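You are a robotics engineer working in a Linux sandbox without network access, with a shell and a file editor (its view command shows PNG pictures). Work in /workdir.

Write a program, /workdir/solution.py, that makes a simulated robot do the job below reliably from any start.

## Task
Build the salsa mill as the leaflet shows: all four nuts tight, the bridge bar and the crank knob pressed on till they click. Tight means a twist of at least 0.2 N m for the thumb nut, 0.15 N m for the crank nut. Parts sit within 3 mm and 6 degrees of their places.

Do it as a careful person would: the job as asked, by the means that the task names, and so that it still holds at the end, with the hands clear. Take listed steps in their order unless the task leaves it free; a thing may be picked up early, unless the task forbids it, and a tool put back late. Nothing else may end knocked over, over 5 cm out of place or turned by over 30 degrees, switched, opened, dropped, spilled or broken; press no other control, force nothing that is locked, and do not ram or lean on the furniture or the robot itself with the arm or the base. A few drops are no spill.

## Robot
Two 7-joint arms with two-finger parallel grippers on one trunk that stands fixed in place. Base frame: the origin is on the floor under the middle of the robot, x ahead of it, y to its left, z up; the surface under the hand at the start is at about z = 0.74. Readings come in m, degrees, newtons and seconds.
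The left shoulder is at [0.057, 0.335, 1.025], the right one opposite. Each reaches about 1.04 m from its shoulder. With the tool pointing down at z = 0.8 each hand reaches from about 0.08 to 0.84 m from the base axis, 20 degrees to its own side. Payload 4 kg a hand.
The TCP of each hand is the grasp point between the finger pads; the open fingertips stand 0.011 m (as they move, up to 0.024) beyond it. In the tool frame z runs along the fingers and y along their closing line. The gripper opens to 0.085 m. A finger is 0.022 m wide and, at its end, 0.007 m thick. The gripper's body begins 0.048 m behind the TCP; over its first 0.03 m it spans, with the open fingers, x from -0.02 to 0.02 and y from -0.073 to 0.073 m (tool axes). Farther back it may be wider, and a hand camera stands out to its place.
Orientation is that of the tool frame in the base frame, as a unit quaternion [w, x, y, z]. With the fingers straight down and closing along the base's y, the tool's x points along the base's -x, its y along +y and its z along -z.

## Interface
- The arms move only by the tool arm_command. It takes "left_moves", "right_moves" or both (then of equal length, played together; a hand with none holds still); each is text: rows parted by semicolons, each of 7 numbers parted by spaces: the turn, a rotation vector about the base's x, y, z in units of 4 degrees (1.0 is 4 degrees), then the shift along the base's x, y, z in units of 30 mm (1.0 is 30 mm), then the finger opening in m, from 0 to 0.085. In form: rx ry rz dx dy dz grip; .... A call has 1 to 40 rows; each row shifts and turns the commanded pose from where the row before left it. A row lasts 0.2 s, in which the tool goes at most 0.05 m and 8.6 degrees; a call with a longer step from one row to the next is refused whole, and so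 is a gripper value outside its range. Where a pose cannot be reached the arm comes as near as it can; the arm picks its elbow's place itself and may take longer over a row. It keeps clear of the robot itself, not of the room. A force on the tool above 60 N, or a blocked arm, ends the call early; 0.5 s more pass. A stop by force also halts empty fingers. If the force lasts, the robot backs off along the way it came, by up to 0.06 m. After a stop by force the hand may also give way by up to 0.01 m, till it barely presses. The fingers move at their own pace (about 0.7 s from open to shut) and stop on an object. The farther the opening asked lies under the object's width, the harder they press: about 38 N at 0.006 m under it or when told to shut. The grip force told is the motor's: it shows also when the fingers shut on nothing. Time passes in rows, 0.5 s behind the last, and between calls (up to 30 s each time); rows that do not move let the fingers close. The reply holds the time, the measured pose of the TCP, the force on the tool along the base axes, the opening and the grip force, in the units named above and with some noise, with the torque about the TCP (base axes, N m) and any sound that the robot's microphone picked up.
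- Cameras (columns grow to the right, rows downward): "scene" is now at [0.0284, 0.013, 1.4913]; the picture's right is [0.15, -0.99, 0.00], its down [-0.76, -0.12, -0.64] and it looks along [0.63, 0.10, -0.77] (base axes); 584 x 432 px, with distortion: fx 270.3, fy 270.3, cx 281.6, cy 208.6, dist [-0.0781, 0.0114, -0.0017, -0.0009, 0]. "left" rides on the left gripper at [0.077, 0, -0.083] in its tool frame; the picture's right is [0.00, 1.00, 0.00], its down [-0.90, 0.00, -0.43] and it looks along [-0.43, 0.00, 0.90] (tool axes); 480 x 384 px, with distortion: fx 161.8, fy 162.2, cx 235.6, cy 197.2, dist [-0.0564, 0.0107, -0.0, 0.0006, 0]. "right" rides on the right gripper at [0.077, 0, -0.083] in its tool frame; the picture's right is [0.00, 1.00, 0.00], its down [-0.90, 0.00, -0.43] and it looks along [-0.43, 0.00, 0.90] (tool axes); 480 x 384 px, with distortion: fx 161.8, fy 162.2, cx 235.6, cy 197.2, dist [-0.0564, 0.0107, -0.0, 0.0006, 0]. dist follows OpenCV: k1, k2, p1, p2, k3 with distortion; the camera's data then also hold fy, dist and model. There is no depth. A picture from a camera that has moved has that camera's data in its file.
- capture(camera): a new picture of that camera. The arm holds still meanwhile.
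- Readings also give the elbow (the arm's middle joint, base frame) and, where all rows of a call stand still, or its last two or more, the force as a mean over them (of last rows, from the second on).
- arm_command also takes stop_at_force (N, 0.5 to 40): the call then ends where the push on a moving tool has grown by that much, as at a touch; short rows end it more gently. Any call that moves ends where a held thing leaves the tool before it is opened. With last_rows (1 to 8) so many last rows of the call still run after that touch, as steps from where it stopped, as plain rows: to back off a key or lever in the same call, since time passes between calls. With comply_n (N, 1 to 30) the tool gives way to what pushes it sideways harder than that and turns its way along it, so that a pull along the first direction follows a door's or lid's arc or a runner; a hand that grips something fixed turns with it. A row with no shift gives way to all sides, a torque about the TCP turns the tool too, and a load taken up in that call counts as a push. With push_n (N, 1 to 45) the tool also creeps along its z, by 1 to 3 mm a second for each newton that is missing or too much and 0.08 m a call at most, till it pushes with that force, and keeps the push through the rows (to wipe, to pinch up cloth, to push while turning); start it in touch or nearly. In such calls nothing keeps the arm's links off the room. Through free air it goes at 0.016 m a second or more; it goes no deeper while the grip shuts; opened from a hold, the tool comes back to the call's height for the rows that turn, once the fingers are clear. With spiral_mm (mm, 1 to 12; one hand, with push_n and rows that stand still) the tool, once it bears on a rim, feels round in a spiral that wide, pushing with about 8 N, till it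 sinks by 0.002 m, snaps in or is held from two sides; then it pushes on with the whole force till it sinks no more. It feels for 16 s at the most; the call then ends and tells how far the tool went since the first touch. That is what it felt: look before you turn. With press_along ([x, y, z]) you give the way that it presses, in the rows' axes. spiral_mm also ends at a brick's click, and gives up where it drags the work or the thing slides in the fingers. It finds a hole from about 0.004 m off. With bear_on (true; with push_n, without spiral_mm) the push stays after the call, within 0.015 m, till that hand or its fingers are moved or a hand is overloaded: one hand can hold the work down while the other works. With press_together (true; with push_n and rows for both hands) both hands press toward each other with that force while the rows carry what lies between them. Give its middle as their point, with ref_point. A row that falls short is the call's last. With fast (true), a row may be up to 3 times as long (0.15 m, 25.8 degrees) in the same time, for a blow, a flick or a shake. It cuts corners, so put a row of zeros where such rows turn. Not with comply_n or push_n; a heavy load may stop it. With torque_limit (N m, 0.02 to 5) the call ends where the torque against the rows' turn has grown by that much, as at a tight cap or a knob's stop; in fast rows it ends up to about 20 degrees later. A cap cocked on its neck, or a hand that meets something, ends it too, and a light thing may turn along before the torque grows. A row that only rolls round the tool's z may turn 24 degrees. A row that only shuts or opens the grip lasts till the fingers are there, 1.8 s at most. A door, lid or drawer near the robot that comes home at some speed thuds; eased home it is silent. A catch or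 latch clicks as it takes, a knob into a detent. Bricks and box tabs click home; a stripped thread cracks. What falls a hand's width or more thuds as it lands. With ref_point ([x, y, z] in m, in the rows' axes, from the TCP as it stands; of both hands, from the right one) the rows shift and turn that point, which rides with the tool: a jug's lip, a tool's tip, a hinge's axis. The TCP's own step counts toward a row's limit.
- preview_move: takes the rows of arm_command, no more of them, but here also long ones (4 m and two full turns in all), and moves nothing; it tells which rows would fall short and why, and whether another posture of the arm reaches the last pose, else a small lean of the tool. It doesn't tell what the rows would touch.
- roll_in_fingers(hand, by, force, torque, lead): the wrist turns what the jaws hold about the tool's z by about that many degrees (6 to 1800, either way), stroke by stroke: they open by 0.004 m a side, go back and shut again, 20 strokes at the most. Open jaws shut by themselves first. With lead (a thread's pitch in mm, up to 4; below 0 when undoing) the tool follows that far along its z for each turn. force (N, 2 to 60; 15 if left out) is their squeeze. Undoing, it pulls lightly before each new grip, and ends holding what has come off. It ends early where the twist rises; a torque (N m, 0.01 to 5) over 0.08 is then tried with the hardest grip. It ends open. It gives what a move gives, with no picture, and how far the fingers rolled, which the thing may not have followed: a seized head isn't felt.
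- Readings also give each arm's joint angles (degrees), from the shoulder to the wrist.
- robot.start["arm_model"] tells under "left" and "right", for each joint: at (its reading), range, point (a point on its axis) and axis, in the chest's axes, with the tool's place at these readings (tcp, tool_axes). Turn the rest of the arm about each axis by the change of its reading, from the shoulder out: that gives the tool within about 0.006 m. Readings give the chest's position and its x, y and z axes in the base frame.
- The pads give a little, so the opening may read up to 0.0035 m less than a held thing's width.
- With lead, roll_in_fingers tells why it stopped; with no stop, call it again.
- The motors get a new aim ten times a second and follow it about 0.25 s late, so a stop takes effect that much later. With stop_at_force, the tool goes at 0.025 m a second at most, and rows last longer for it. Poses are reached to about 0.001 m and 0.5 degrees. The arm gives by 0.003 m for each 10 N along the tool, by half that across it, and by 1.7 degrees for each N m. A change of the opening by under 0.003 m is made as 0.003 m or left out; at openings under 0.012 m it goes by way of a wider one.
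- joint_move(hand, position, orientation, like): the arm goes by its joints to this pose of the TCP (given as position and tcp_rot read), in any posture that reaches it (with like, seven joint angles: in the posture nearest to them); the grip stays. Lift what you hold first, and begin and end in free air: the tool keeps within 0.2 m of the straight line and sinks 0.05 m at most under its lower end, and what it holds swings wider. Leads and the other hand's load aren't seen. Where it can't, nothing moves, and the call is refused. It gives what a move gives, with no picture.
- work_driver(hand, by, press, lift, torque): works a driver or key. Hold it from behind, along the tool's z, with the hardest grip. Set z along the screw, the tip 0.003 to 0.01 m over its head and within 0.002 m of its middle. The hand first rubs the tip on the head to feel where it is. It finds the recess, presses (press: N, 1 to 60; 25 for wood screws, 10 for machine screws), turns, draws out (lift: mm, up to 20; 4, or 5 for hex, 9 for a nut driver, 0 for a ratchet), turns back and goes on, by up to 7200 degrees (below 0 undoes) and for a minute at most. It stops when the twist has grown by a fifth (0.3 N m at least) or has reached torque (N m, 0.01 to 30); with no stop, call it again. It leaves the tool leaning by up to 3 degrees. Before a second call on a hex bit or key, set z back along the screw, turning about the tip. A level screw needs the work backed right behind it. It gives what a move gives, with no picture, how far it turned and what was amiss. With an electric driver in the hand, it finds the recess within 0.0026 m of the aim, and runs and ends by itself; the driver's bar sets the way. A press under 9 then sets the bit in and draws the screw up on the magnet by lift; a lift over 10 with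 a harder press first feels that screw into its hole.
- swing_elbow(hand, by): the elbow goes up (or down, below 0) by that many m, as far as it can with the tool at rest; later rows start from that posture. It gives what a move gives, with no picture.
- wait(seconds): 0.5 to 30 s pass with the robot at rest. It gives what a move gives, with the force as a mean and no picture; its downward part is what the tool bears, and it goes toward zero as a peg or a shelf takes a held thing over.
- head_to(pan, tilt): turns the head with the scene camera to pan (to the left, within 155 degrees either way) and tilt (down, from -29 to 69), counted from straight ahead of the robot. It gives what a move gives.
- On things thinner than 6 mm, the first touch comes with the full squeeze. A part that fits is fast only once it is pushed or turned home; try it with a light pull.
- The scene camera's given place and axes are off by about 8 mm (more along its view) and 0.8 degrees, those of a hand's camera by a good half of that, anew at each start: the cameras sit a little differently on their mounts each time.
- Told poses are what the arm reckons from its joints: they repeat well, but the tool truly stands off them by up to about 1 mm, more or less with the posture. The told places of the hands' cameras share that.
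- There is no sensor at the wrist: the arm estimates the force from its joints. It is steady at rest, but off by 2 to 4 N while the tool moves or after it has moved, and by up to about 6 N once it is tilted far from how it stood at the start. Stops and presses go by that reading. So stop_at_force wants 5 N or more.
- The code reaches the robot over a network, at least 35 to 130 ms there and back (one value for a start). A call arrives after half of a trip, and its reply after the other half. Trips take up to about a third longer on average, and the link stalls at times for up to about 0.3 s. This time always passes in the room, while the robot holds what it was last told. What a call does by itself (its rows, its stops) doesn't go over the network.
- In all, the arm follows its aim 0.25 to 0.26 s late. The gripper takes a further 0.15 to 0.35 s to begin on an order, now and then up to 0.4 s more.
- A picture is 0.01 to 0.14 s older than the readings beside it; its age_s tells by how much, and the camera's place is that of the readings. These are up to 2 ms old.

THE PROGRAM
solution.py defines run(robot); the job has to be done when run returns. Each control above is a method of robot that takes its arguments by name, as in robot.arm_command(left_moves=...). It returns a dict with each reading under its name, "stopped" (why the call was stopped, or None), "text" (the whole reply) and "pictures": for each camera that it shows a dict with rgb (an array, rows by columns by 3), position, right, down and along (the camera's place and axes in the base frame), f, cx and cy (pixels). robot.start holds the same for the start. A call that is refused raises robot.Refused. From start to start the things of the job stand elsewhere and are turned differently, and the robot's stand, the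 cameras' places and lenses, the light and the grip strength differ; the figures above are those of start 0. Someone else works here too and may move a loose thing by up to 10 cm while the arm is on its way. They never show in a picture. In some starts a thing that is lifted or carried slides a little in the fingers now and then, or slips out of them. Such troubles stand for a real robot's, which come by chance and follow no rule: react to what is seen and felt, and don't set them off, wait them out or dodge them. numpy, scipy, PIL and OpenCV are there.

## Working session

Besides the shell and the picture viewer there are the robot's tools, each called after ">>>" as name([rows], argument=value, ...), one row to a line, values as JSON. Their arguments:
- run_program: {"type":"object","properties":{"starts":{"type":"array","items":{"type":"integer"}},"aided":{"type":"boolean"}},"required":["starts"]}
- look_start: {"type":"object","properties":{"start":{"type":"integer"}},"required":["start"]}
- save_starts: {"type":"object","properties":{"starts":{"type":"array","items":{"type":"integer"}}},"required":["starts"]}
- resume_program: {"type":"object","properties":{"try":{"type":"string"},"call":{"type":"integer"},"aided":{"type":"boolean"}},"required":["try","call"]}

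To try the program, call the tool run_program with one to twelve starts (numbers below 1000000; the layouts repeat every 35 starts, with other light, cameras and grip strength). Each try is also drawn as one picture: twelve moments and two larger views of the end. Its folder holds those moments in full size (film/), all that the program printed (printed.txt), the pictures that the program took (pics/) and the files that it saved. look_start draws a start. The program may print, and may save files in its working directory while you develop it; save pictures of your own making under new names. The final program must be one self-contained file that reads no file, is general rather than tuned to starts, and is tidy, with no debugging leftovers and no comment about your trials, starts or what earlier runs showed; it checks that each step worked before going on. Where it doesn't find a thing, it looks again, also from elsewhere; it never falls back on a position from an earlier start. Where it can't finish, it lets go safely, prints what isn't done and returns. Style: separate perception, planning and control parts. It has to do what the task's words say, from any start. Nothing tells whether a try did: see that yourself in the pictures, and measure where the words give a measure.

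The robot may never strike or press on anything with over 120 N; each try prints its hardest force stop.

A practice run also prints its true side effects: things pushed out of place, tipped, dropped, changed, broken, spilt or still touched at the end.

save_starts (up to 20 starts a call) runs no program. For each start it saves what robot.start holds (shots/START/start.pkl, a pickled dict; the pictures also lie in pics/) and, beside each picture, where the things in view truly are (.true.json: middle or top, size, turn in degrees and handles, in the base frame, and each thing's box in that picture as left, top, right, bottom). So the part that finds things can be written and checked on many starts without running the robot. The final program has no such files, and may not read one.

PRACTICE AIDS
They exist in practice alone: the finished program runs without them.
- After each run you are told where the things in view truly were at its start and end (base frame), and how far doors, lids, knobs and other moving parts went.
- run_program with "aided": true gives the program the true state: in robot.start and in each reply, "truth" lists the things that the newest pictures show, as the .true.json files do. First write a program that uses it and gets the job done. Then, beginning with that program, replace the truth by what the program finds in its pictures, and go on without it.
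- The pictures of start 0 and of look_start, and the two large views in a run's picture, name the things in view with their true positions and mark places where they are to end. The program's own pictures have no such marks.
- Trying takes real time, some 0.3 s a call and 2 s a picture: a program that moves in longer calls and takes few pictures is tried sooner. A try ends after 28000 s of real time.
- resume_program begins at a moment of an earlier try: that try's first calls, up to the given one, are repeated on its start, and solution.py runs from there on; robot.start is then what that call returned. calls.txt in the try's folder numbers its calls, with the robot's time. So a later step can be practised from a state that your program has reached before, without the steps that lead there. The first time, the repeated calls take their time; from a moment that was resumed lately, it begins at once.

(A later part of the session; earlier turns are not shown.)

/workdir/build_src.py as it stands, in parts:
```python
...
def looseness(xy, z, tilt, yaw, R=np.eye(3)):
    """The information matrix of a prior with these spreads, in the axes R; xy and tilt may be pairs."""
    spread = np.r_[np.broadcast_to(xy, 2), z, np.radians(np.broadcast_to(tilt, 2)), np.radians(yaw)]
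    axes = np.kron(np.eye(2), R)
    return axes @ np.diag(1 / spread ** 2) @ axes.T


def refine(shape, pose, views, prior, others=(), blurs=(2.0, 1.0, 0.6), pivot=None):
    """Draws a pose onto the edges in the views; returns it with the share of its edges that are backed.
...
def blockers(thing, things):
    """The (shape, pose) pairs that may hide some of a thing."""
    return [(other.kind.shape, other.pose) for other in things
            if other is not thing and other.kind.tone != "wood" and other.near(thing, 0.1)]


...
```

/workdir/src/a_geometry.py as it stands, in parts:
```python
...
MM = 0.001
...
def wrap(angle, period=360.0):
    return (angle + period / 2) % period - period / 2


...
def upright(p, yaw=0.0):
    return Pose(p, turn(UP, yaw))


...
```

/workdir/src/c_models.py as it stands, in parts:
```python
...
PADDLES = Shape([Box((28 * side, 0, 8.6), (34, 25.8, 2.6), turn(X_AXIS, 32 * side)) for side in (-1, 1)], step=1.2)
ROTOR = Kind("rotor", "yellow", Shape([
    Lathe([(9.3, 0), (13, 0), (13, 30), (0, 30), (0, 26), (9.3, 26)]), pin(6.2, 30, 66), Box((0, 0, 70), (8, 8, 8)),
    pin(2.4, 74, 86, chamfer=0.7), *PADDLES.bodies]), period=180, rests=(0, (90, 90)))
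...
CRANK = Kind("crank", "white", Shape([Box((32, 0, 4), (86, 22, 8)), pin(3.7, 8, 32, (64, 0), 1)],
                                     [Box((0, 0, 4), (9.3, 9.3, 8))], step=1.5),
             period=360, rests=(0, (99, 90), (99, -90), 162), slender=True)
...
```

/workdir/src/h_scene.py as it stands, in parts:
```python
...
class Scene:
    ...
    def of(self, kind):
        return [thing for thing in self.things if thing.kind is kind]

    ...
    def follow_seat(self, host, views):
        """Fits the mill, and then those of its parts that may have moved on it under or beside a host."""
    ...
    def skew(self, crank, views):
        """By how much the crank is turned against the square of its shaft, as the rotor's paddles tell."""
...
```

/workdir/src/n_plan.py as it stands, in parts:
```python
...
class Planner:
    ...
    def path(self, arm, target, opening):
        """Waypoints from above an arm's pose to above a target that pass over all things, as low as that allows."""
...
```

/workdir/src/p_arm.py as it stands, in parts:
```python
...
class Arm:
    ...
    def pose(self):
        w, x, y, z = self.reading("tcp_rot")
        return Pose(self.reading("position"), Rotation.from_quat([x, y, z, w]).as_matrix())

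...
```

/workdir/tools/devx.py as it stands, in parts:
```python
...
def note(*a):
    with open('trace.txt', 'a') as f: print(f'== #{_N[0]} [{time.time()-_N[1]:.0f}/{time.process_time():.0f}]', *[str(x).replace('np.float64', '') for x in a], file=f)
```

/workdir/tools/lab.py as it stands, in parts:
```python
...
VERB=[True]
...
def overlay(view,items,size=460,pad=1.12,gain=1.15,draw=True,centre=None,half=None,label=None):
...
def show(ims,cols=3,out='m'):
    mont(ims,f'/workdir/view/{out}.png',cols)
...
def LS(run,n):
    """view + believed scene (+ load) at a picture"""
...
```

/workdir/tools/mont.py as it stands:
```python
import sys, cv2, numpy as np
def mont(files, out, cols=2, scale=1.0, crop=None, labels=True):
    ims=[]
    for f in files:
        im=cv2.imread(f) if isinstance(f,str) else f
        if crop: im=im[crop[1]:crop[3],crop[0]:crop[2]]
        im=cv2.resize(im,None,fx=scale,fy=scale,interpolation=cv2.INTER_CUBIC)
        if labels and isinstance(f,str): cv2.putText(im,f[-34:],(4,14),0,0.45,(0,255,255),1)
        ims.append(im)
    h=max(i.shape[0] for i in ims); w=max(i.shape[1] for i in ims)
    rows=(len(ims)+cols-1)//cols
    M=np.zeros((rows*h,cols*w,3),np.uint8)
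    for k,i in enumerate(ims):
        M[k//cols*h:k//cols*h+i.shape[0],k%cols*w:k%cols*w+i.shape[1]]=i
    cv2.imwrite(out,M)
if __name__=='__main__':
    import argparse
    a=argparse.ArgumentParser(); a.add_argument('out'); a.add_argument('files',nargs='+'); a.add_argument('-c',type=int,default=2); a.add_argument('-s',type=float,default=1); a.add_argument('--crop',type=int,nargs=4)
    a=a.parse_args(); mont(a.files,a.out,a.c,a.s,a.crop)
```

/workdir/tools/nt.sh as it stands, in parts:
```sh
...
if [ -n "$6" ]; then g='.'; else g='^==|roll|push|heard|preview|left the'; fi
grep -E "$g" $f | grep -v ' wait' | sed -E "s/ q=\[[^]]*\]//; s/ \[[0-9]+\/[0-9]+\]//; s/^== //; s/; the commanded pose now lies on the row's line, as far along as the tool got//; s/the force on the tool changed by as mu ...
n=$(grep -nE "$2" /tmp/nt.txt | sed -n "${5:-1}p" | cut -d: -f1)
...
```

```bash
cd /workdir; grep -E ' X (gauge|reseat)' runs/022_*/trace.txt | sed 's/runs.022_//; s/.trace.txt//; s/\[[0-9/]*\]//' | cut -c1-150; python3 tools/sm.py 022 | cut -c1-200 | head -70
```

```text
start11:== #793  X gauge 7.8 c1 r-7 rel8 n-79
start11:== #817  X gauge 6.3 c6 r-2 rel8 n16
start11:== #839  X reseat -6.3 c7 r-1 rel8 n16 -> c2 r-6 rel8 n14
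start11:== #860  X gauge 7.9 c-2 r-10 rel8 n-129
start11:== #884  X gauge 7.4 c1 r-8 rel9 n-38
start11:== #906  X reseat -7.4 c3 r-5 rel8 n-39 -> c-4 r-12 rel8 n-41
start11:== #925  X gauge 9.1 c-7 r-15 rel8 n-46
start11:== #949  X gauge 6.6 c-2 r-10 rel8 n50
start11:== #971  X reseat -6.6 c-4 r-12 rel8 n50 -> c-10 r-17 rel7 n48
start11:== #992  X gauge 5.8 c-14 r-21 rel7 n-91
start11:== #1016  X gauge 6.9 c-5 r-12 rel7 n-38
start11:== #1038  X reseat -6.9 c-4 r-11 rel7 n-38 -> c-10 r-17 rel7 n-38
start12:== #810  X gauge 5.3 c-10 r-15 rel5 n51
start12:== #836  X gauge -6.7 c-10 r-3 rel-7 n139
start12:== #859  X reseat 6.7 c-9 r-2 rel-7 n139 -> c-3 r-2 rel-1 n74
start12:== #879  X gauge -0.6 c-3 r-3 rel0 n49
start37:== #724  X gauge 2.5 c-7 r-10 rel3 n36
start45:== #721  X gauge 5.1 c-6 r-11 rel5 n6
start45:== #745  X gauge -6.9 c-6 r1 rel-7 n93
start45:== #767  X reseat 6.9 c-8 r-1 rel-7 n94 -> c-1 r1 rel-2 n87
start45:== #786  X gauge 7.2 c-1 r-8 rel7 n6
start45:== #810  X gauge -7.0 c-1 r5 rel-6 n92
start45:== #832  X reseat 7.0 c-3 r5 rel-8 n91 -> c4 r4 rel0 n31
start45:== #851  X gauge -0.3 c4 r5 rel-1 n7
start48:== #791  X gauge 6.8 c-11 r-18 rel7 n-71
start48:== #817  X gauge 6.9 c-10 r-16 rel6 n25
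start48:== #840  X reseat -6.9 c-11 r-17 rel6 n24 -> c-15 r-17 rel2 n-10
start48:== #860  X gauge 4.2 c-21 r-25 rel4 n-80
start48:== #885  X gauge 3.0 c-14 r-18 rel4 n4
start48:== #908  X reseat -3.0 c-15 r-17 rel2 n4 -> c-17 r-16 rel-1 n-65
start48:== #930  X gauge 6.0 c-21 r-21 rel0 n157
start48:== #955  X gauge 0.5 c-11 r-11 rel0 n157
start48:== #978  X reseat -0.5 c-12 r-12 rel0 n157 -> c-11 r-11 rel0 n156
start48:== #998  X gauge 0.3 c-16 r-15 rel-1 n152
start49:== #785  X gauge 4.6 c-1 r-6 rel5 n-176
start49:== #810  X gauge -7.1 c-1 r6 rel-7 n-89
start49:== #833  X reseat 7.1 c-1 r6 rel-7 n-89 -> c6 r6 rel0 n-161
start49:== #853  X gauge 1.5 c6 r6 rel0 n-174
022_start11 66:mill 0.64 (-0.7 -0.6 4.7) | 410:!hopper is no longer where it was | 431:hand hopper 0.46 24 (0 1 1) [-1 0 -0] | 435:hand hopper 0 6 (-1 0 4) [-2 0 -0] | 511:mill 0.64 (0.4 1.6 -4.0) | 5

022_start12 73:bowl l aside c0.3 l0/0 | 103:drag | 358:thumb nut spiral (-1.1 -0.9 -1.7) | 634:spring spiral (1.0 1.6 -0.4) | 677:bar spiral (-0.9 1.9 0.3) | 703:[snap] | 810:X skew [((5.3), 0.65), ((

022_start37 149:hand leg 0.45 24 (-0 -0 -0) [ 0 -2 0 ] | 308:thumb nut spiral (-2.4 -0.0 -1.5) | 592:[snap] | 612:hand crank 0.73 6 (-0 0 4) [-0 -4 -0] | 612:!crank cannot be set down way it lies in f

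022_start45 153:hand leg 0.44 24 (-0 -0 -0) [ 1 -1 0 ] | 261:thumb nut spiral (-1.4 -1.2 -2.2) | 318:thumb nut spiral (-1.5 0.9 -3.1) | 544:spring spiral (-1.9 -2.7 0.1) | 583:bar spiral (0.9 -3.3 0.3

022_start48 75:sieve r aside c0.8 l0/0 | 107:drag | 658:bar spiral (-0.8 0.8 -0.1) | 683:[snap] | 731:still crank nut 0.47 (0.8 0.5 0.1) 0.4 | 791:X skew [((7.0), 0.65), ((6.8), 0.65), ((6.6), 0.63), 

022_start49 73:thumb nut l aside c0.3 l0/0 | 103:drag | 591:spring spiral (-2.1 1.3 -2.1) | 628:bar spiral (-1.8 3.0 -0.1) | 639:insp bar  (-0.6 -0.1 0.4) 5.2 1.03 | 667:insp bar  (-0.5 -0.0 0.3) 4.6 
```

```bash
cd /workdir; for s in 45 12 11 48; do echo start $s; grep -E 'by=-100|bear=True|torq=0.12|torq=0.26' -h runs/022_start$s/trace.txt | sed -E 's/ q=\[[^]]*\]//; s/t=[0-9]+ //; s/lead=[-0-9.]+ //; s/stopped: the twist at the wrist rose to the torque asked for/ROSE/; s/: the torque grew.*//; s/p=\([0-9.]+ [-0-9.]+ /z=(/; s/fingers //; s/ w=[0-9.]+//' | tail -n +3 | head -14 | cut -c1-140; done
```

```text
start 45
#702 l roll1 by=720 torq=0.26 z=(958.2) F=[-1.2, -1.6, -1.1] Tz=0.18 ['rolled: 720.0', 'strokes: 5']
#704 l roll1 by=720 torq=0.26 z=(961.3) F=[-0.8, -1.0, -0.9] Tz=0.13 ['rolled: 11.0', 'strokes: 2', 'ROSE']
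#734 l roll1 by=-100 torq=1 z=(960.6) F=[-1.9, -1.5, -0.9] Tz=0.17 ['rolled: -100.0', 'strokes: 2']
#762 l arm_24 push=20 bear=True z=(960.7) F=[-5.4, 2.4, 19.2] Tz=-0.03 
#764 l arm_24 push=20 torq=0.12 z=(960.8) F=[-0.7, -1.0, -0.8] Tz=0.08 ['stopped in row 7 (left hand)
#769 l roll1 by=720 torq=0.26 z=(961.2) F=[-1.3, -1.7, 0.1] Tz=0.06 ['rolled: 73.0', 'strokes: 3', 'ROSE']
#799 l roll1 by=-100 torq=1 z=(961.3) F=[-0.8, -1.3, -0.5] Tz=0.18 ['rolled: -100.0', 'strokes: 2']
#827 l arm_24 push=20 bear=True z=(960.9) F=[-5.7, 2.7, 20.0] Tz=0.15 
#829 l arm_24 push=20 torq=0.12 z=(960.7) F=[-1.8, -0.4, -0.8] Tz=0.03 ['stopped in row 15 (left hand)
#834 l roll1 by=720 torq=0.26 z=(960.5) F=[-1.0, -0.9, -1.0] Tz=0.18 ['rolled: 10.0', 'strokes: 2', 'ROSE']
start 12
#790 r roll1 by=720 torq=0.26 z=(957.6) F=[-0.5, -0.3, -1.1] Tz=-0.11 ['rolled: 720.0', 'strokes: 6']
#792 r roll1 by=720 torq=0.26 z=(960.7) F=[-1.1, 0.1, -0.2] Tz=-0.05 ['rolled: 38.0', 'strokes: 2', 'ROSE']
#824 r roll1 by=-100 torq=1 z=(960.8) F=[-2.4, 0.2, -0.7] Tz=-0.18 ['rolled: -100.0', 'strokes: 2']
#854 r arm_24 push=20 bear=True z=(960.5) F=[-4.6, -3.0, 20.6] Tz=-0.21 
#856 r arm_24 push=20 torq=0.12 z=(959.3) F=[-1.0, -0.5, 0.8] Tz=-0.13 ['stopped in row 16 (right hand)
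#861 r roll1 by=720 torq=0.26 z=(961.2) F=[-1.4, 0.1, -0.1] Tz=-0.22 ['rolled: 29.0', 'strokes: 2', 'ROSE']
start 11
#772 l roll1 by=720 torq=0.26 z=(961.3) F=[0.0, 2.3, -1.3] Tz=-0.23 ['rolled: 720.0', 'strokes: 5']
#774 l roll1 by=720 torq=0.26 z=(963.7) F=[-1.7, 0.5, -1.4] Tz=-0.2 ['rolled: 164.0', 'strokes: 4', 'ROSE']
#776 l roll1 by=720 torq=0.26 z=(962.0) F=[0.5, 0.9, -0.2] Tz=-0.1 ['rolled: 2.0', 'strokes: 2', 'ROSE']
#806 l roll1 by=-100 torq=1 z=(964.7) F=[-0.7, 0.9, -0.5] Tz=-0.06 ['rolled: -100.0', 'strokes: 2']
#834 l arm_24 push=20 bear=True z=(962.9) F=[-4.6, 0.9, 19.2] Tz=-0.1 
#836 l arm_24 push=20 torq=0.12 z=(962.7) F=[-2.8, 1.6, -0.5] Tz=-0.28 ['stopped in row 8 (left hand)
#841 l roll1 by=720 torq=0.26 z=(961.8) F=[-1.2, 0.8, -1.7] Tz=-0.1 ['rolled: 160.0', 'strokes: 3', 'ROSE']
#843 l roll1 by=720 torq=0.26 z=(962.5) F=[-1.6, 2.7, -1.1] Tz=-0.18 ['rolled: 2.0', 'strokes: 2', 'ROSE']
#873 l roll1 by=-100 torq=1 z=(965.2) F=[-0.6, 1.4, -1.3] Tz=-0.16 ['rolled: -100.0', 'strokes: 2']
#901 l arm_24 push=20 bear=True z=(962.0) F=[-2.4, 3.4, 20.2] Tz=-0.09 
#903 l arm_24 push=20 torq=0.12 z=(960.6) F=[-3.9, 2.5, 1.1] Tz=-0.27 ['stopped in row 8 (left hand)
#908 l roll1 by=720 torq=0.26 z=(962.3) F=[-2.3, 1.8, -0.8] Tz=-0.16 ['rolled: 11.0', 'strokes: 2', 'ROSE']
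#938 l roll1 by=-100 torq=1 z=(965.0) F=[-0.7, -0.1, -1.3] Tz=-0.08 ['rolled: -100.0', 'strokes: 2']
#966 l arm_24 push=20 bear=True z=(961.3) F=[-2.9, 2.2, 18.4] Tz=-0.19 
start 48
#771 r roll1 by=720 torq=0.26 z=(961.7) F=[0.0, -5.2, 0.8] Tz=-0.04 ['rolled: 720.0', 'strokes: 6']
#773 r roll1 by=720 torq=0.26 z=(963.1) F=[0.3, -2.3, -0.8] Tz=0.04 ['rolled: 32.0', 'strokes: 2', 'ROSE']
#805 r roll1 by=-100 torq=1 z=(961.3) F=[1.8, -1.4, 0.2] Tz=0.33 ['rolled: -100.0', 'strokes: 2']
#835 r arm_24 push=20 bear=True z=(962.2) F=[-4.9, -7.2, 21.3] Tz=0.24 
#837 r arm_24 push=20 torq=0.12 z=(961.9) F=[-2.0, -1.9, 1.3] Tz=0.28 ['stopped in row 11 (right hand)
#842 r roll1 by=720 torq=0.26 z=(962.0) F=[1.4, -2.5, 1.1] Tz=0.3 ['rolled: 72.0', 'strokes: 3', 'ROSE']
#874 r roll1 by=-100 torq=1 z=(962.0) F=[0.6, -0.7, 1.5] Tz=0.06 ['rolled: -100.0', 'strokes: 2']
#903 r arm_24 push=20 bear=True z=(962.7) F=[-2.2, -5.7, 21.3] Tz=0.37 
#905 r arm_24 push=20 torq=0.12 z=(959.4) F=[0.8, -1.0, -0.3] Tz=0.22 ['stopped in row 18 (right hand)
#910 r roll1 by=720 torq=0.26 z=(962.3) F=[0.4, -1.8, 0.4] Tz=0.15 ['rolled: 131.0', 'strokes: 3', 'ROSE']
#912 r roll1 by=720 torq=0.26 z=(962.3) F=[1.0, -2.5, -1.2] Tz=0.11 ['rolled: 11.0', 'strokes: 2', 'ROSE']
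#944 r roll1 by=-100 torq=1 z=(963.2) F=[1.8, -1.3, 1.1] Tz=0.2 ['rolled: -100.0', 'strokes: 2']
#973 r arm_24 push=20 bear=True z=(962.2) F=[-0.5, -3.5, 19.8] Tz=0.27 
#975 r arm_24 push=20 torq=0.12 z=(960.7) F=[3.6, -2.8, 1.5] Tz=0.15 ['stopped in row 8 (right hand)
```

```bash
cd /workdir; export OMP_NUM_THREADS=1; grep -h -B3 'X skew' runs/022_start48/trace.txt | grep -E '#(930|955) ' | cut -c1-150; ls runs/022_start48/v | grep -E '09[23]' | tr '\n' ' '; cat > /tmp/rot.py <<'E'
import sys; sys.path.insert(0,'/workdir/tools')
from lab import *
run=sys.argv[1]; ns=list(map(int,sys.argv[2:]))
V=[LS(run,n)[0] for n in ns]; v,S,L=LS(run,ns[-1]); T={t['name']:t for t in v.truth}
r=S.of(ROTOR)[0]; c=S.of(CRANK)[0]; print('before',r.pose.yaw,c.pose.yaw); S.follow_seat(r,V); S.skew(c,V);  print('true',T['paddle rotor']['yaw'],T['crank arm']['yaw'],'est',r.pose.yaw,c.pose.yaw)
show([overlay(x,[(r.kind.shape,r.pose)]+blockers(r,S.things),400,1.3,draw=d) for x in V for d in (False,True)],4)
E
python3 /tmp/rot.py 022_start48 927 930 | sed 's/np.float64//g'
```

```text
== #930 [4345/138]   mill 0.67 (-0.5 -0.7 1.5) -0.5 (574.9 46.2 742.4)
== #930 [4346/138]   part rotor 0.55 (-0.2 -1.0 0.0) 1.0 0.0
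== #930 [4346/139]   part crank 0.78 (0.3 0.9 0.0) 0.2 0.0
== #930 [4346/139] X skew [((6.0), 0.5), ((5.2), 0.48), ((-3.7), 0.49), ((-3.9), 0.47), ((-7.5), 0.45)]
== #955 [4537/141]   mill 0.6 (0.6 -2.6 1.2) -0.6 (576.5 45.1 742.2)
== #955 [4537/141]   part rotor 0.5 (-1.1 0.5 -0.0) 15.7 0.0
== #955 [4538/142]   part crank 0.68 (2.0 -1.1 0.0) 9.9 0.0
== #955 [4538/142] X skew [((0.6), 0.58), ((0.5), 0.58), ((0.2), 0.58), ((-0.1), 0.58), ((-5.9), 0.45)]
0920.pkl 0923.pkl 0927.pkl 0930.pkl 0935.pkl before 57.48693331866251 54.43334068027203
  mill 0.67 (-0.5 -0.7 1.5) -0.5 (574.9 46.2 742.4)
  part rotor 0.55 (-0.2 -1.0 0.0) 1.0 0.0
  part crank 0.78 (0.3 0.9 0.0) 0.2 0.0
X skew [((6.0), 0.5), ((5.2), 0.48), ((-3.7), 0.49), ((-3.9), 0.47), ((-7.5), 0.45)]
true -126.0 54.0 est 48.189564642056276 54.14275210307225
```

View /workdir/view/m.png

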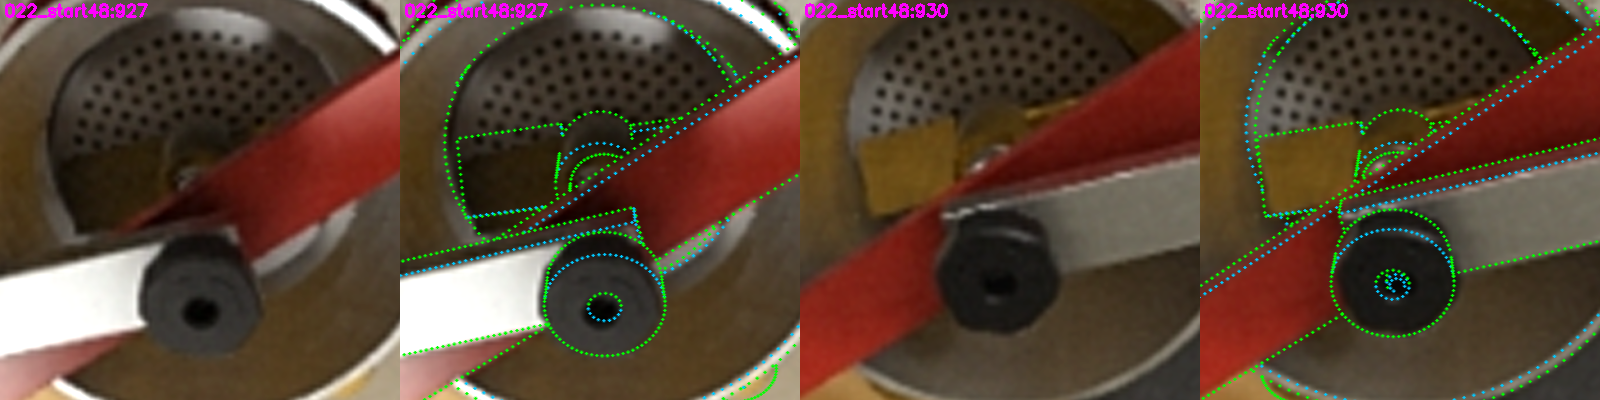

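```bash
cd /workdir; export OMP_NUM_THREADS=1; cat > /tmp/sk.py <<'E'
import sys,re; sys.path.insert(0,'/workdir/tools')
from lab import *
VERB[0]=False
E=[]
for run in sorted(glob.glob('/workdir/runs/022_*')):
    name=os.path.basename(run); t=open(run+'/trace.txt').read().split('\n')
    pics=sorted(int(f[-8:-4]) for f in glob.glob(run+'/v/*.pkl'))
    for i,l in enumerate(t):
        m=re.match(r'== #(\d+) .* X gauge ',l)
        if m:
            n=int(m[1]); ns=[p for p in pics if p<=n][-2:]
            V=[LS(name,k)[0] for k in ns]; v,S,L=LS(name,ns[-1]); T={t['name']:t for t in v.truth}
            c=S.of(CRANK)[0]; r=c.host; S.follow_seat(r,V); old=wrap(c.pose.yaw-r.pose.yaw,90)
            sq=r.pose.yaw+old; out=[]; tr=wrap(T['crank arm']['yaw']-T['paddle rotor']['yaw'],90); e=[]
            for xy,z,bl,shape in ((.3,.01,(1.5,1,.6),PADDLES),(1,.01,(2,1.5,1,.6),PADDLES),(1,1,(2,1.5,1,.6),PADDLES),(1,1,(2,1.5,1,.6),ROTOR.shape)):
                fits=[refine(shape,upright(r.pose.p,sq+a),V,looseness(xy*MM,z*MM,0.01,2),blockers(r,S.things),bl,pivot=np.zeros(3)) for a in range(-9,10,3)]
                fits.sort(key=lambda f:-f[1]); p,s=fits[0]
                rv=max([f[1] for f in fits if abs(wrap(f[0].yaw-p.yaw))>3]+[0]); e.append(wrap(c.pose.yaw-p.yaw,90)-tr)
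                out.append(f'{e[-1]:5.1f} ({s:.2f}/{rv:.2f})')
            E.append(e); print(name[4:],n,'true',round(tr),*out)
print(np.abs(E).mean(0),np.abs(E).max(0))
E
python3 /tmp/sk.py
```

```text
start11 793 true 8   0.2 (0.56/0.48)   0.7 (0.58/0.50)  -1.1 (0.59/0.56)  -2.0 (0.56/0.50)
start11 817 true 8  -1.7 (0.61/0.49)  -3.0 (0.59/0.53)  -1.8 (0.60/0.53)  -1.8 (0.63/0.57)
start11 860 true 8  -0.1 (0.60/0.48)  -0.2 (0.61/0.49)  -0.4 (0.61/0.49)  -1.2 (0.59/0.50)
start11 884 true 9  -1.1 (0.60/0.55)   0.1 (0.61/0.57)  -0.9 (0.66/0.55)  -0.8 (0.63/0.59)
start11 925 true 8   1.2 (0.61/0.48)   1.3 (0.62/0.51)   1.5 (0.63/0.60)   1.4 (0.60/0.51)
start11 949 true 8  -1.1 (0.58/0.54)  -1.7 (0.61/0.53)  -1.0 (0.63/0.55)  -1.1 (0.61/0.59)
start11 992 true 7  -1.0 (0.69/0.48)  -1.1 (0.70/0.51)  -1.5 (0.71/0.58)  -1.6 (0.64/0.54)
start11 1016 true 7   0.6 (0.59/0.55)   0.1 (0.60/0.55)   0.3 (0.63/0.56)  -3.2 (0.60/0.60)
start12 810 true 5   0.4 (0.65/0.42)   0.3 (0.71/0.54)   0.3 (0.71/0.57)   0.1 (0.64/0.50)
start12 836 true -7   0.3 (0.71/0.43)   0.3 (0.71/0.54)   0.3 (0.71/0.60)   0.4 (0.66/0.56)
start12 879 true 0  -0.7 (0.69/0.00)  -0.7 (0.69/0.00)  -0.5 (0.69/0.00)  -0.4 (0.64/0.00)
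start37 724 true 3  -0.5 (0.57/0.32)  -0.4 (0.57/0.36)  -0.4 (0.58/0.37)  -0.6 (0.48/0.44)
start45 721 true 5   0.0 (0.50/0.35)   0.1 (0.52/0.34)   0.1 (0.52/0.35)  -0.6 (0.48/0.43)
start45 745 true -7  -0.2 (0.51/0.25)   0.2 (0.52/0.29)  -0.3 (0.52/0.29)   0.3 (0.51/0.38)
start45 786 true 7   0.2 (0.52/0.35)   0.1 (0.52/0.43)  -0.6 (0.51/0.45)  -0.9 (0.49/0.41)
start45 810 true -6  -0.8 (0.52/0.26)  -0.7 (0.53/0.37)  -0.6 (0.52/0.37)  -0.4 (0.49/0.36)
start45 851 true -1   0.7 (0.52/0.31)   0.7 (0.52/0.40)   0.5 (0.51/0.40)   0.5 (0.49/0.36)
start48 791 true 7  -0.0 (0.65/0.45)   0.0 (0.66/0.50)  -0.1 (0.66/0.51)  -0.5 (0.67/0.52)
start48 817 true 6   0.9 (0.67/0.55)   0.9 (0.66/0.58)   0.8 (0.67/0.58)   0.6 (0.64/0.56)
start48 860 true 4   0.1 (0.63/0.40)   0.1 (0.64/0.43)   0.0 (0.64/0.43)  -0.4 (0.62/0.47)
start48 885 true 4  -0.6 (0.59/0.52)  -1.0 (0.60/0.50)  -1.5 (0.61/0.47)  -1.0 (0.60/0.52)
start48 930 true 0   6.0 (0.49/0.49)   0.9 (0.66/0.55)   0.4 (0.67/0.55)   0.1 (0.68/0.55)
start48 955 true 0  -0.4 (0.59/0.45)  -0.4 (0.60/0.49)  -0.4 (0.60/0.48)   0.3 (0.55/0.47)
start48 998 true -1   1.4 (0.62/0.47)   1.3 (0.63/0.53)   1.2 (0.63/0.53)   1.2 (0.63/0.53)
start49 785 true 5  -0.7 (0.47/0.35)  -0.7 (0.48/0.41)  -0.7 (0.48/0.41)  -0.9 (0.50/0.43)
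start49 810 true -7  -0.1 (0.56/0.41)  -0.1 (0.56/0.35)  -0.1 (0.58/0.36)  -0.7 (0.54/0.46)
start49 853 true 0   1.0 (0.45/0.42)   0.3 (0.47/0.44)   0.4 (0.47/0.44)   0.4 (0.57/0.53)
[0.8142 0.6469 0.6564 0.8635] [6.0084 3.0178 1.8453 3.2274]
```

```bash
cd /workdir; ls; wc -l src/*; cat tools/mk.sh
```

```text
__pycache__
build_src.py
exp.py
pics
runs
shots
solution.py
src
src_backup_a
src_backup_b
start0
tools
view
   132 src/a_geometry.py
   195 src/b_shapes.py
   119 src/c_models.py
   178 src/d_view.py
    60 src/e_calibrate.py
   152 src/f_layers.py
   212 src/g_search.py
   250 src/h_scene.py
    81 src/k_reach.py
    85 src/l_room.py
    84 src/m_grasps.py
   347 src/n_plan.py
   155 src/p_arm.py
   321 src/q_skills.py
   220 src/r_job.py
  2591 total
#!/bin/bash
# mk.sh          -> final build;   mk.sh dev [extras] -> with tracing
cd /workdir
if [ "$1" == dev ]; then shift; cat src/*.py tools/devx.py "$@" > solution.py; else cat src/*.py | grep -v '#DEV$' > solution.py; fi
python3 -m py_compile solution.py && echo built
```

```bash
cd /workdir; cat src/q_skills.py
```

```text
# ======================================================================================
# Control: skills
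# ======================================================================================

# Poses for a view of one half of the table: x, y, z, yaw, lean ahead, lean outward.
SURVEY = [(0.45, 0.45, 0.97, 65, 0, 0), (0.62, 0.45, 0.97, 130, 10, 10), (0.68, 0.28, 0.97, 175, 25, 0),
          (0.55, 0.48, 0.96, 245, 5, 20), (0.40, 0.25, 0.96, 290, -10, 5), (0.55, 0.05, 0.94, 270, 10, -15),
          (0.66, 0.03, 0.95, 180, 30, -10), (0.56, 0.12, 0.94, 100, 5, 0), (0.44, 0.0, 0.95, 40, 0, -15)]
MOST_PRESS = 52
NUT_OPENING = 0.038


class Skills:
    """What the hands can do. One arm works at a time while the other waits at its side."""

    def __init__(self, link, scene):
        self.link, self.scene = link, scene
        self.arms = [Arm(link, "left"), Arm(link, "right")]
        self.planner = Planner(scene, self.arms)

    # ---- getting about ----

    def other(self, arm):
        return self.arms[arm is self.arms[0]]

    def use(self, arm):
        self.park(self.other(arm))
        if arm.is_wound_up and not arm.load:
            self.park(arm)

    def park(self, arm):
        home = Pose([0.45, 0.56 * arm.side, 1.05], tool_rotation(180 * arm.side))
        if not arm.is_at(home, 0.05, 180):
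            self.travel(arm, home)
        if arm.is_wound_up:
            arm.unwind(home)

    def travel(self, arm, target, opening=None):
        """Lifts the hand, takes it over all things and lets it down to a pose; near things it goes by touch."""
        opening = arm.asked if opening is None else opening
        for _ in range(3):
            way = self.planner.path(arm, target, opening)
            rise = way[0].p[2] - arm.pose.p[2]
            if rise > 0.012 and not arm.feel(arm.pose.raised(min(rise, 0.05)), force=20):
                continue
            arm.asked = opening
            drop = way[-1].p[2] - target.p[2]
            if not arm.move(*way, target.raised(min(drop, 0.05) if drop > 0.012 else 0)):
                self.regain_posture(arm, way[-1])
            elif drop > 0.012 and not arm.feel(target, force=15):
                break
            if arm.is_at(target, 0.008):
                return
        raise Setback(f"the {arm.name} hand did not get to where it was sent")

    def regain_posture(self, arm, target):
        """Gets an arm that fell short on its way over to the target by its joints, well above all things."""
        high = max(self.planner.room().tops[:160].max() + 0.07, arm.pose.p[2]) if not arm.is_at(target, 0.03, 15) else None
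        note("regain", arm.name, high)  #DEV
        if high:
            arm.move(arm.pose.raised(min(high, 1.08) - arm.pose.p[2]))
            arm.unwind(target.raised(max(min(high, 1.08) - target.p[2], 0)))

    def close_in(self, arm, tool):
        """Advances the open hand along its axis to a pose, by touch."""
        for back in (0.02, 0.008, 0):
            if not arm.feel(backed_off(tool, back)) and not arm.is_at(backed_off(tool, back), 2.5 * MM):
                self.withdraw(arm)
                raise Setback(f"something is in the {arm.name} hand's way")

    def withdraw(self, arm, opening=None):
        if opening is not None:
            arm.grip(opening)
        arm.feel(backed_off(arm.pose), force=20)

    # ---- looking ----

    def survey(self, arm):
        """Views of the half of the table on an arm's side."""
        self.use(arm)
        room, views = self.planner.room(), []
        for x, y, z, yaw, ahead, outward in SURVEY:
            lean = lean_toward(X_AXIS, ahead) + lean_toward(Y_AXIS * arm.side, outward)
            tool = Pose([x, 0.05 + y * arm.side, z], tool_rotation(yaw * arm.side, lean))
            tool = tool.raised(max(room.lift_needed(tool, arm.body(FULL_OPENING)), 0))
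            if arm.reach.posture(tool)[0] < arm.reach.longest:
                self.travel(arm, tool, FULL_OPENING)
                views.append(arm.look())
        return views

    def look_at(self, point, distance, count=2, arm=None, **choices):
        arm = arm or self.planner.nearest_arm(point)
        self.use(arm)
        views = []
        for tool in self.planner.viewpoints(arm, point, distance, count, **choices):
            self.travel(arm, tool, None if arm.load else FULL_OPENING)
            views.append(arm.look())
        if not views:
            raise Setback("no hand can get a view of the place")
        return views

    # ---- taking and setting down ----

    def take_hold(self, plan):
        """Looks once more from just short of the grasp, closes in and shuts the fingers."""
        arm, thing, grasp = plan.arm, plan.thing, plan.grasp
        self.travel(arm, backed_off(plan.start @ grasp.tool), plan.opening)
        self.scene.shift(thing, plan.start)
        thing.misses += 1
        if not self.scene.is_still_there(thing, arm.look()):
            raise Setback(f"the {thing.kind.name} is no longer where it was")
        self.planner.failed.append(plan)
        self.close_in(arm, thing.pose @ grasp.tool)
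        arm.grip(0)
        if not max(grasp.width - 4.5 * MM, MM) < arm.opening < grasp.width + 3 * MM:
            self.withdraw(arm, max(plan.opening, arm.opening + 4 * MM))
            raise Setback(f"the fingers did not close on the {thing.kind.name} as planned")
        self.planner.failed.remove(plan)
        thing.misses = 0

    def pick(self, plan):
        arm, thing = plan.arm, plan.thing
        self.take_hold(plan)
        arm.load = Load(thing, arm.pose, plan.grasp)
        if not arm.feel(arm.pose.raised(PICK_LIFT), force=20):
            self.planner.failed.append(plan)
            arm.feel(plan.start @ plan.grasp.tool)
            self.withdraw(arm, plan.opening)
            raise Setback(f"the {thing.kind.name} does not come away freely")
        arm.load.measure(arm.look(), self.scene.besides(thing))

    def hover(self, arm, seat):
        """Brings a load over its seat and looks at both; returns the pose that the load is to have."""
        load, room = arm.load, self.planner.room(arm.load.thing)
        for _ in range(4):
            ways = itertools.chain(*(self.planner.transfers(load.thing, seat, squeeze, room, (arm, load.grasp))
                                     for squeeze in SQUEEZES))
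            plan = next(ways, None)
            if plan is None:
                raise Setback(f"the {load.thing.kind.name} cannot be set down the way it lies in the fingers")
            self.travel(arm, plan.key_poses()[3])
            view = arm.look()
            if not load.measure(view, self.scene.besides(load.thing)) and seat.host:
                continue
            if seat.host and not self.scene.follow_seat(seat.host, [view]):
                self.find_mill(arm)
                continue
            goal = seat.goal(plan.offset)
            if arm.is_at((goal @ load.grasp.tool).raised(seat.engage + HOVER), 0.01, 6):
                return goal
        raise Setback(f"the {load.thing.kind.name} does not keep still in the fingers")

    def lower(self, arm, seat, goal):
        """Lets a load down onto its seat by touch; tells whether it went deep enough."""
        load, tool = arm.load, goal @ arm.load.grasp.tool
        for height in (0.011, 0.004):
            arm.feel(tool.raised(seat.engage + height))
        touched = not arm.feel(tool.raised(seat.engage + 2 * MM), tool.raised(-2.5 * MM), force=10, step=4 * MM)
        note("lowered", touched, mm(arm.pose.p - tool.p, 1))  #DEV
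        if not (touched and seat.host and arm.pose.p[2] - tool.p[2] > seat.slack):
            return True
        arm.search_hole(3 * MM)
        note("spiral", mm(arm.pose.p - tool.p, 1))  #DEV
        load.measure(arm.look(), self.scene.besides(load.thing))
        return load.thing.pose.p[2] - goal.p[2] <= seat.slack and angle_between(load.thing.pose.axis, goal.axis) < 15

    def set_down(self, arm, seat):
        thing = arm.load.thing
        for _ in range(3):
            clicks = self.link.clicks
            goal = self.hover(arm, seat)
            if self.lower(arm, seat, goal):
                self.withdraw(arm, release_opening(arm.opening))
                thing.pose, thing.clicked = goal, self.link.clicks > clicks
                return
            self.look_over(seat.host, arm=arm)
        raise Setback(f"the {thing.kind.name} does not go onto its seat")

    def carry_out(self, plans):
        """Makes the first of these moves that the robot itself finds to be within its reach."""
        for plan in itertools.islice(plans, 12):
            self.use(plan.arm)
            note("plan", plan.thing.kind.name, plan.arm.name, "seat" if plan.seat.host else "aside", round(plan.cost, 1), "lean", [round(angle_between(p.axis, -UP)) for p in plan.key_poses()[1::3]], "open", mm(plan.opening))  #DEV
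            if plan.arm.can_follow(plan.key_poses()):
                self.pick(plan)
                self.set_down(plan.arm, plan.seat)
                self.planner.put_aside += [] if plan.seat.host else [plan.thing]
                return
            self.planner.failed.append(plan)
        raise Setback("no grasp is within reach")

    def empty_hands(self):
        """Puts whatever the hands hold on free ground."""
        for arm in self.arms:
            if arm.load:
                self.set_down(arm, self.planner.seat_for_load(arm))

    def find_mill(self, arm=None):
        if not self.scene.find_mill(self.look_at(self.scene.base.pose.p + UP * 0.04, 0.14, 3, arm)):
            raise Setback("the base is not to be seen")

    def look_over(self, part, distance=0.08, **choices):
        """Takes a fresh look at a part of the mill; returns the views."""
        for _ in range(2):
            views = self.look_at(part.pose.apply(UP * part.kind.shape.cloud[:, 2].max()), distance, **choices)
            if self.scene.follow_seat(part, views):
                return views
            self.find_mill(choices.get("arm"))
        raise Setback(f"the {part.kind.name} is not to be seen on the mill")

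    # ---- work on the mill ----

    def drag(self, base, shift):
        """Slides the base over the table by the rod that leads the way."""
        seat = Seat(None, [base.pose.shifted(shift)])
        ways = self.planner.transfers(base, seat)
        plan = next((way for way in ways if base.pose.R @ way.grasp.pinched @ unit(shift) > 0.035), None)
        if plan is None:
            raise Setback("no rod of the base is within reach")
        self.use(plan.arm)
        note("drag", plan.arm.name, round(plan.cost, 1), mm(shift))  #DEV
        self.take_hold(plan)
        rod, goal = plan.grasp.pinched, dragged(base.pose, plan.grasp.pinched, shift)
        if plan.arm.feel(plan.arm.pose.shifted(goal.apply(rod) - base.pose.apply(rod)), force=25):
            self.scene.shift(base, goal)
        self.withdraw(plan.arm, 0.03)

    def upright_hand(self, point, opening, own, arms=None, yaws=None):
        """Brings a hand upright over a point; returns its arm and the pose that has its fingertips there."""
        for _, arm, tool in self.planner.upright_tools(point, opening, own, arms, yaws)[:6]:
            self.use(arm)
            if arm.can_follow([backed_off(tool), tool]):
                self.travel(arm, backed_off(tool), opening)
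                return arm, tool
        raise Setback(f"no hand can reach the {own.kind.name} from above")

    def press(self, thing, spot):
        """Presses on a spot of a thing with the shut fingertips, ever harder till it clicks."""
        arm, tool = self.upright_hand(thing.pose.apply(np.array(spot) * MM), 0, thing)
        clicks = self.link.clicks
        arm.feel(tool.raised(0.015))
        unloaded = arm.force[2]
        arm.feel(tool.raised(-6 * MM), force=10, step=3 * MM)
        for _ in range(20):
            if self.link.clicks > clicks or arm.force[2] - unloaded > MOST_PRESS or arm.pose.p[2] < tool.p[2] - 0.01:
                break
            arm.move(arm.pose.raised(-1.5 * MM))
        thing.clicked = self.link.clicks > clicks
        arm.move(arm.pose.raised(0.05), step=0.015)

    def swing_crank(self, crank, knob, yaw):
        """Turns the crank toward a yaw by closing the fingers loosely round its knob."""
        goal = upright(crank.pose.p, crank.pose.yaw + np.clip(wrap(yaw - crank.pose.yaw), -12, 12))
        arm, tool = self.upright_hand(goal.apply(np.array([64, 0, 34]) * MM), 0.07, knob, yaws=(goal.yaw, goal.yaw + 180))
        self.close_in(arm, tool)
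        arm.grip(0.029)
        self.scene.shift(crank, crank.pose.turned(turn(UP, goal.yaw - crank.pose.yaw)))
        self.withdraw(arm, 0.05)

    def draw(self, bar, crank, shift):
        """Takes the bar by the half that the crank leaves free and moves it a little way sideways."""
        point = bar.pose.p - heading(bar.pose.yaw) * np.copysign(0.04, bar.pose.R[:, 0] @ crank.pose.R[:, 0])
        arm, tool = self.upright_hand(point + UP * 2.5 * MM, 0.036, bar, yaws=(bar.pose.yaw, bar.pose.yaw + 180))
        self.close_in(arm, tool)
        arm.grip(0)
        arm.feel(arm.pose.shifted(shift), force=10)
        self.scene.shift(bar.host, bar.host.pose.shifted(shift))
        self.withdraw(arm, 0.036)

    @contextlib.contextmanager
    def at_nut(self, nut, goal, crank):
        """Has a hand open round a nut; with a crank, the other hand's fingers keep that from turning.

        Yields the nut's arm with its pose, and the other arm.
        """
        holder, hold = self.planner.crank_holds(crank.pose)[0][1:] if crank else (None, None)
        point = goal.apply(UP * 7 * MM)
        arm, tool = self.upright_hand(point, NUT_OPENING, nut, holder and [self.other(holder)])
        self.scene.follow_seat(nut.host, [arm.look()])
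        tool = tool.shifted((nut.pose.p - point) * [1, 1, 0])
        try:
            if holder:
                self.travel(holder, backed_off(hold, 0.05), 0.035)
                self.close_in(holder, hold)
                holder.grip(0.01)
            self.close_in(arm, tool)
            yield arm, tool, holder
        finally:
            self.withdraw(arm, NUT_OPENING)
            if holder and holder.is_at(hold, 0.03, 20):
                self.withdraw(holder, 0.035)

    def gauge_crank(self, crank):
        """Looks under the crank from both sides; returns how far it is turned against the square of its shaft."""
        sides = crank.pose.yaw + np.array([75, 90, 105, 255, 270, 285])
        return self.scene.skew(crank, self.look_over(crank.host, 0.05, yaws=sides))

    def reseat_crank(self, arm, holder, angle):
        """Turns the crank on its square and runs the slack nut down on it.

        The hand bears on the nut all the while, so that friction keeps the shaft from turning along.
        """
        arm.move(arm.pose.turned(turn(UP, 60)))
        arm.grip(0)
        arm.roll_bearing(0, 20, bear_on=True)
        holder.move(holder.pose.turned(turn(UP, angle), arm.pose.p))
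        arm.roll_bearing(-140, 20, torque_limit=0.12)
        arm.grip(NUT_OPENING)

    def screw_down(self, arm, tool, thread):
        """Turns the nut at this pose of the hand till it is tight; tells whether it is."""
        stops = 0
        for _ in range(8):
            rolled, reason = arm.twist(720, thread.pitch, thread.torque)
            stops = stops + 1 if "rose to the torque" in reason else 0
            if stops and rolled < 90 or "nothing" in reason:
                break
            arm.feel(tool)
        return stops > 0
```

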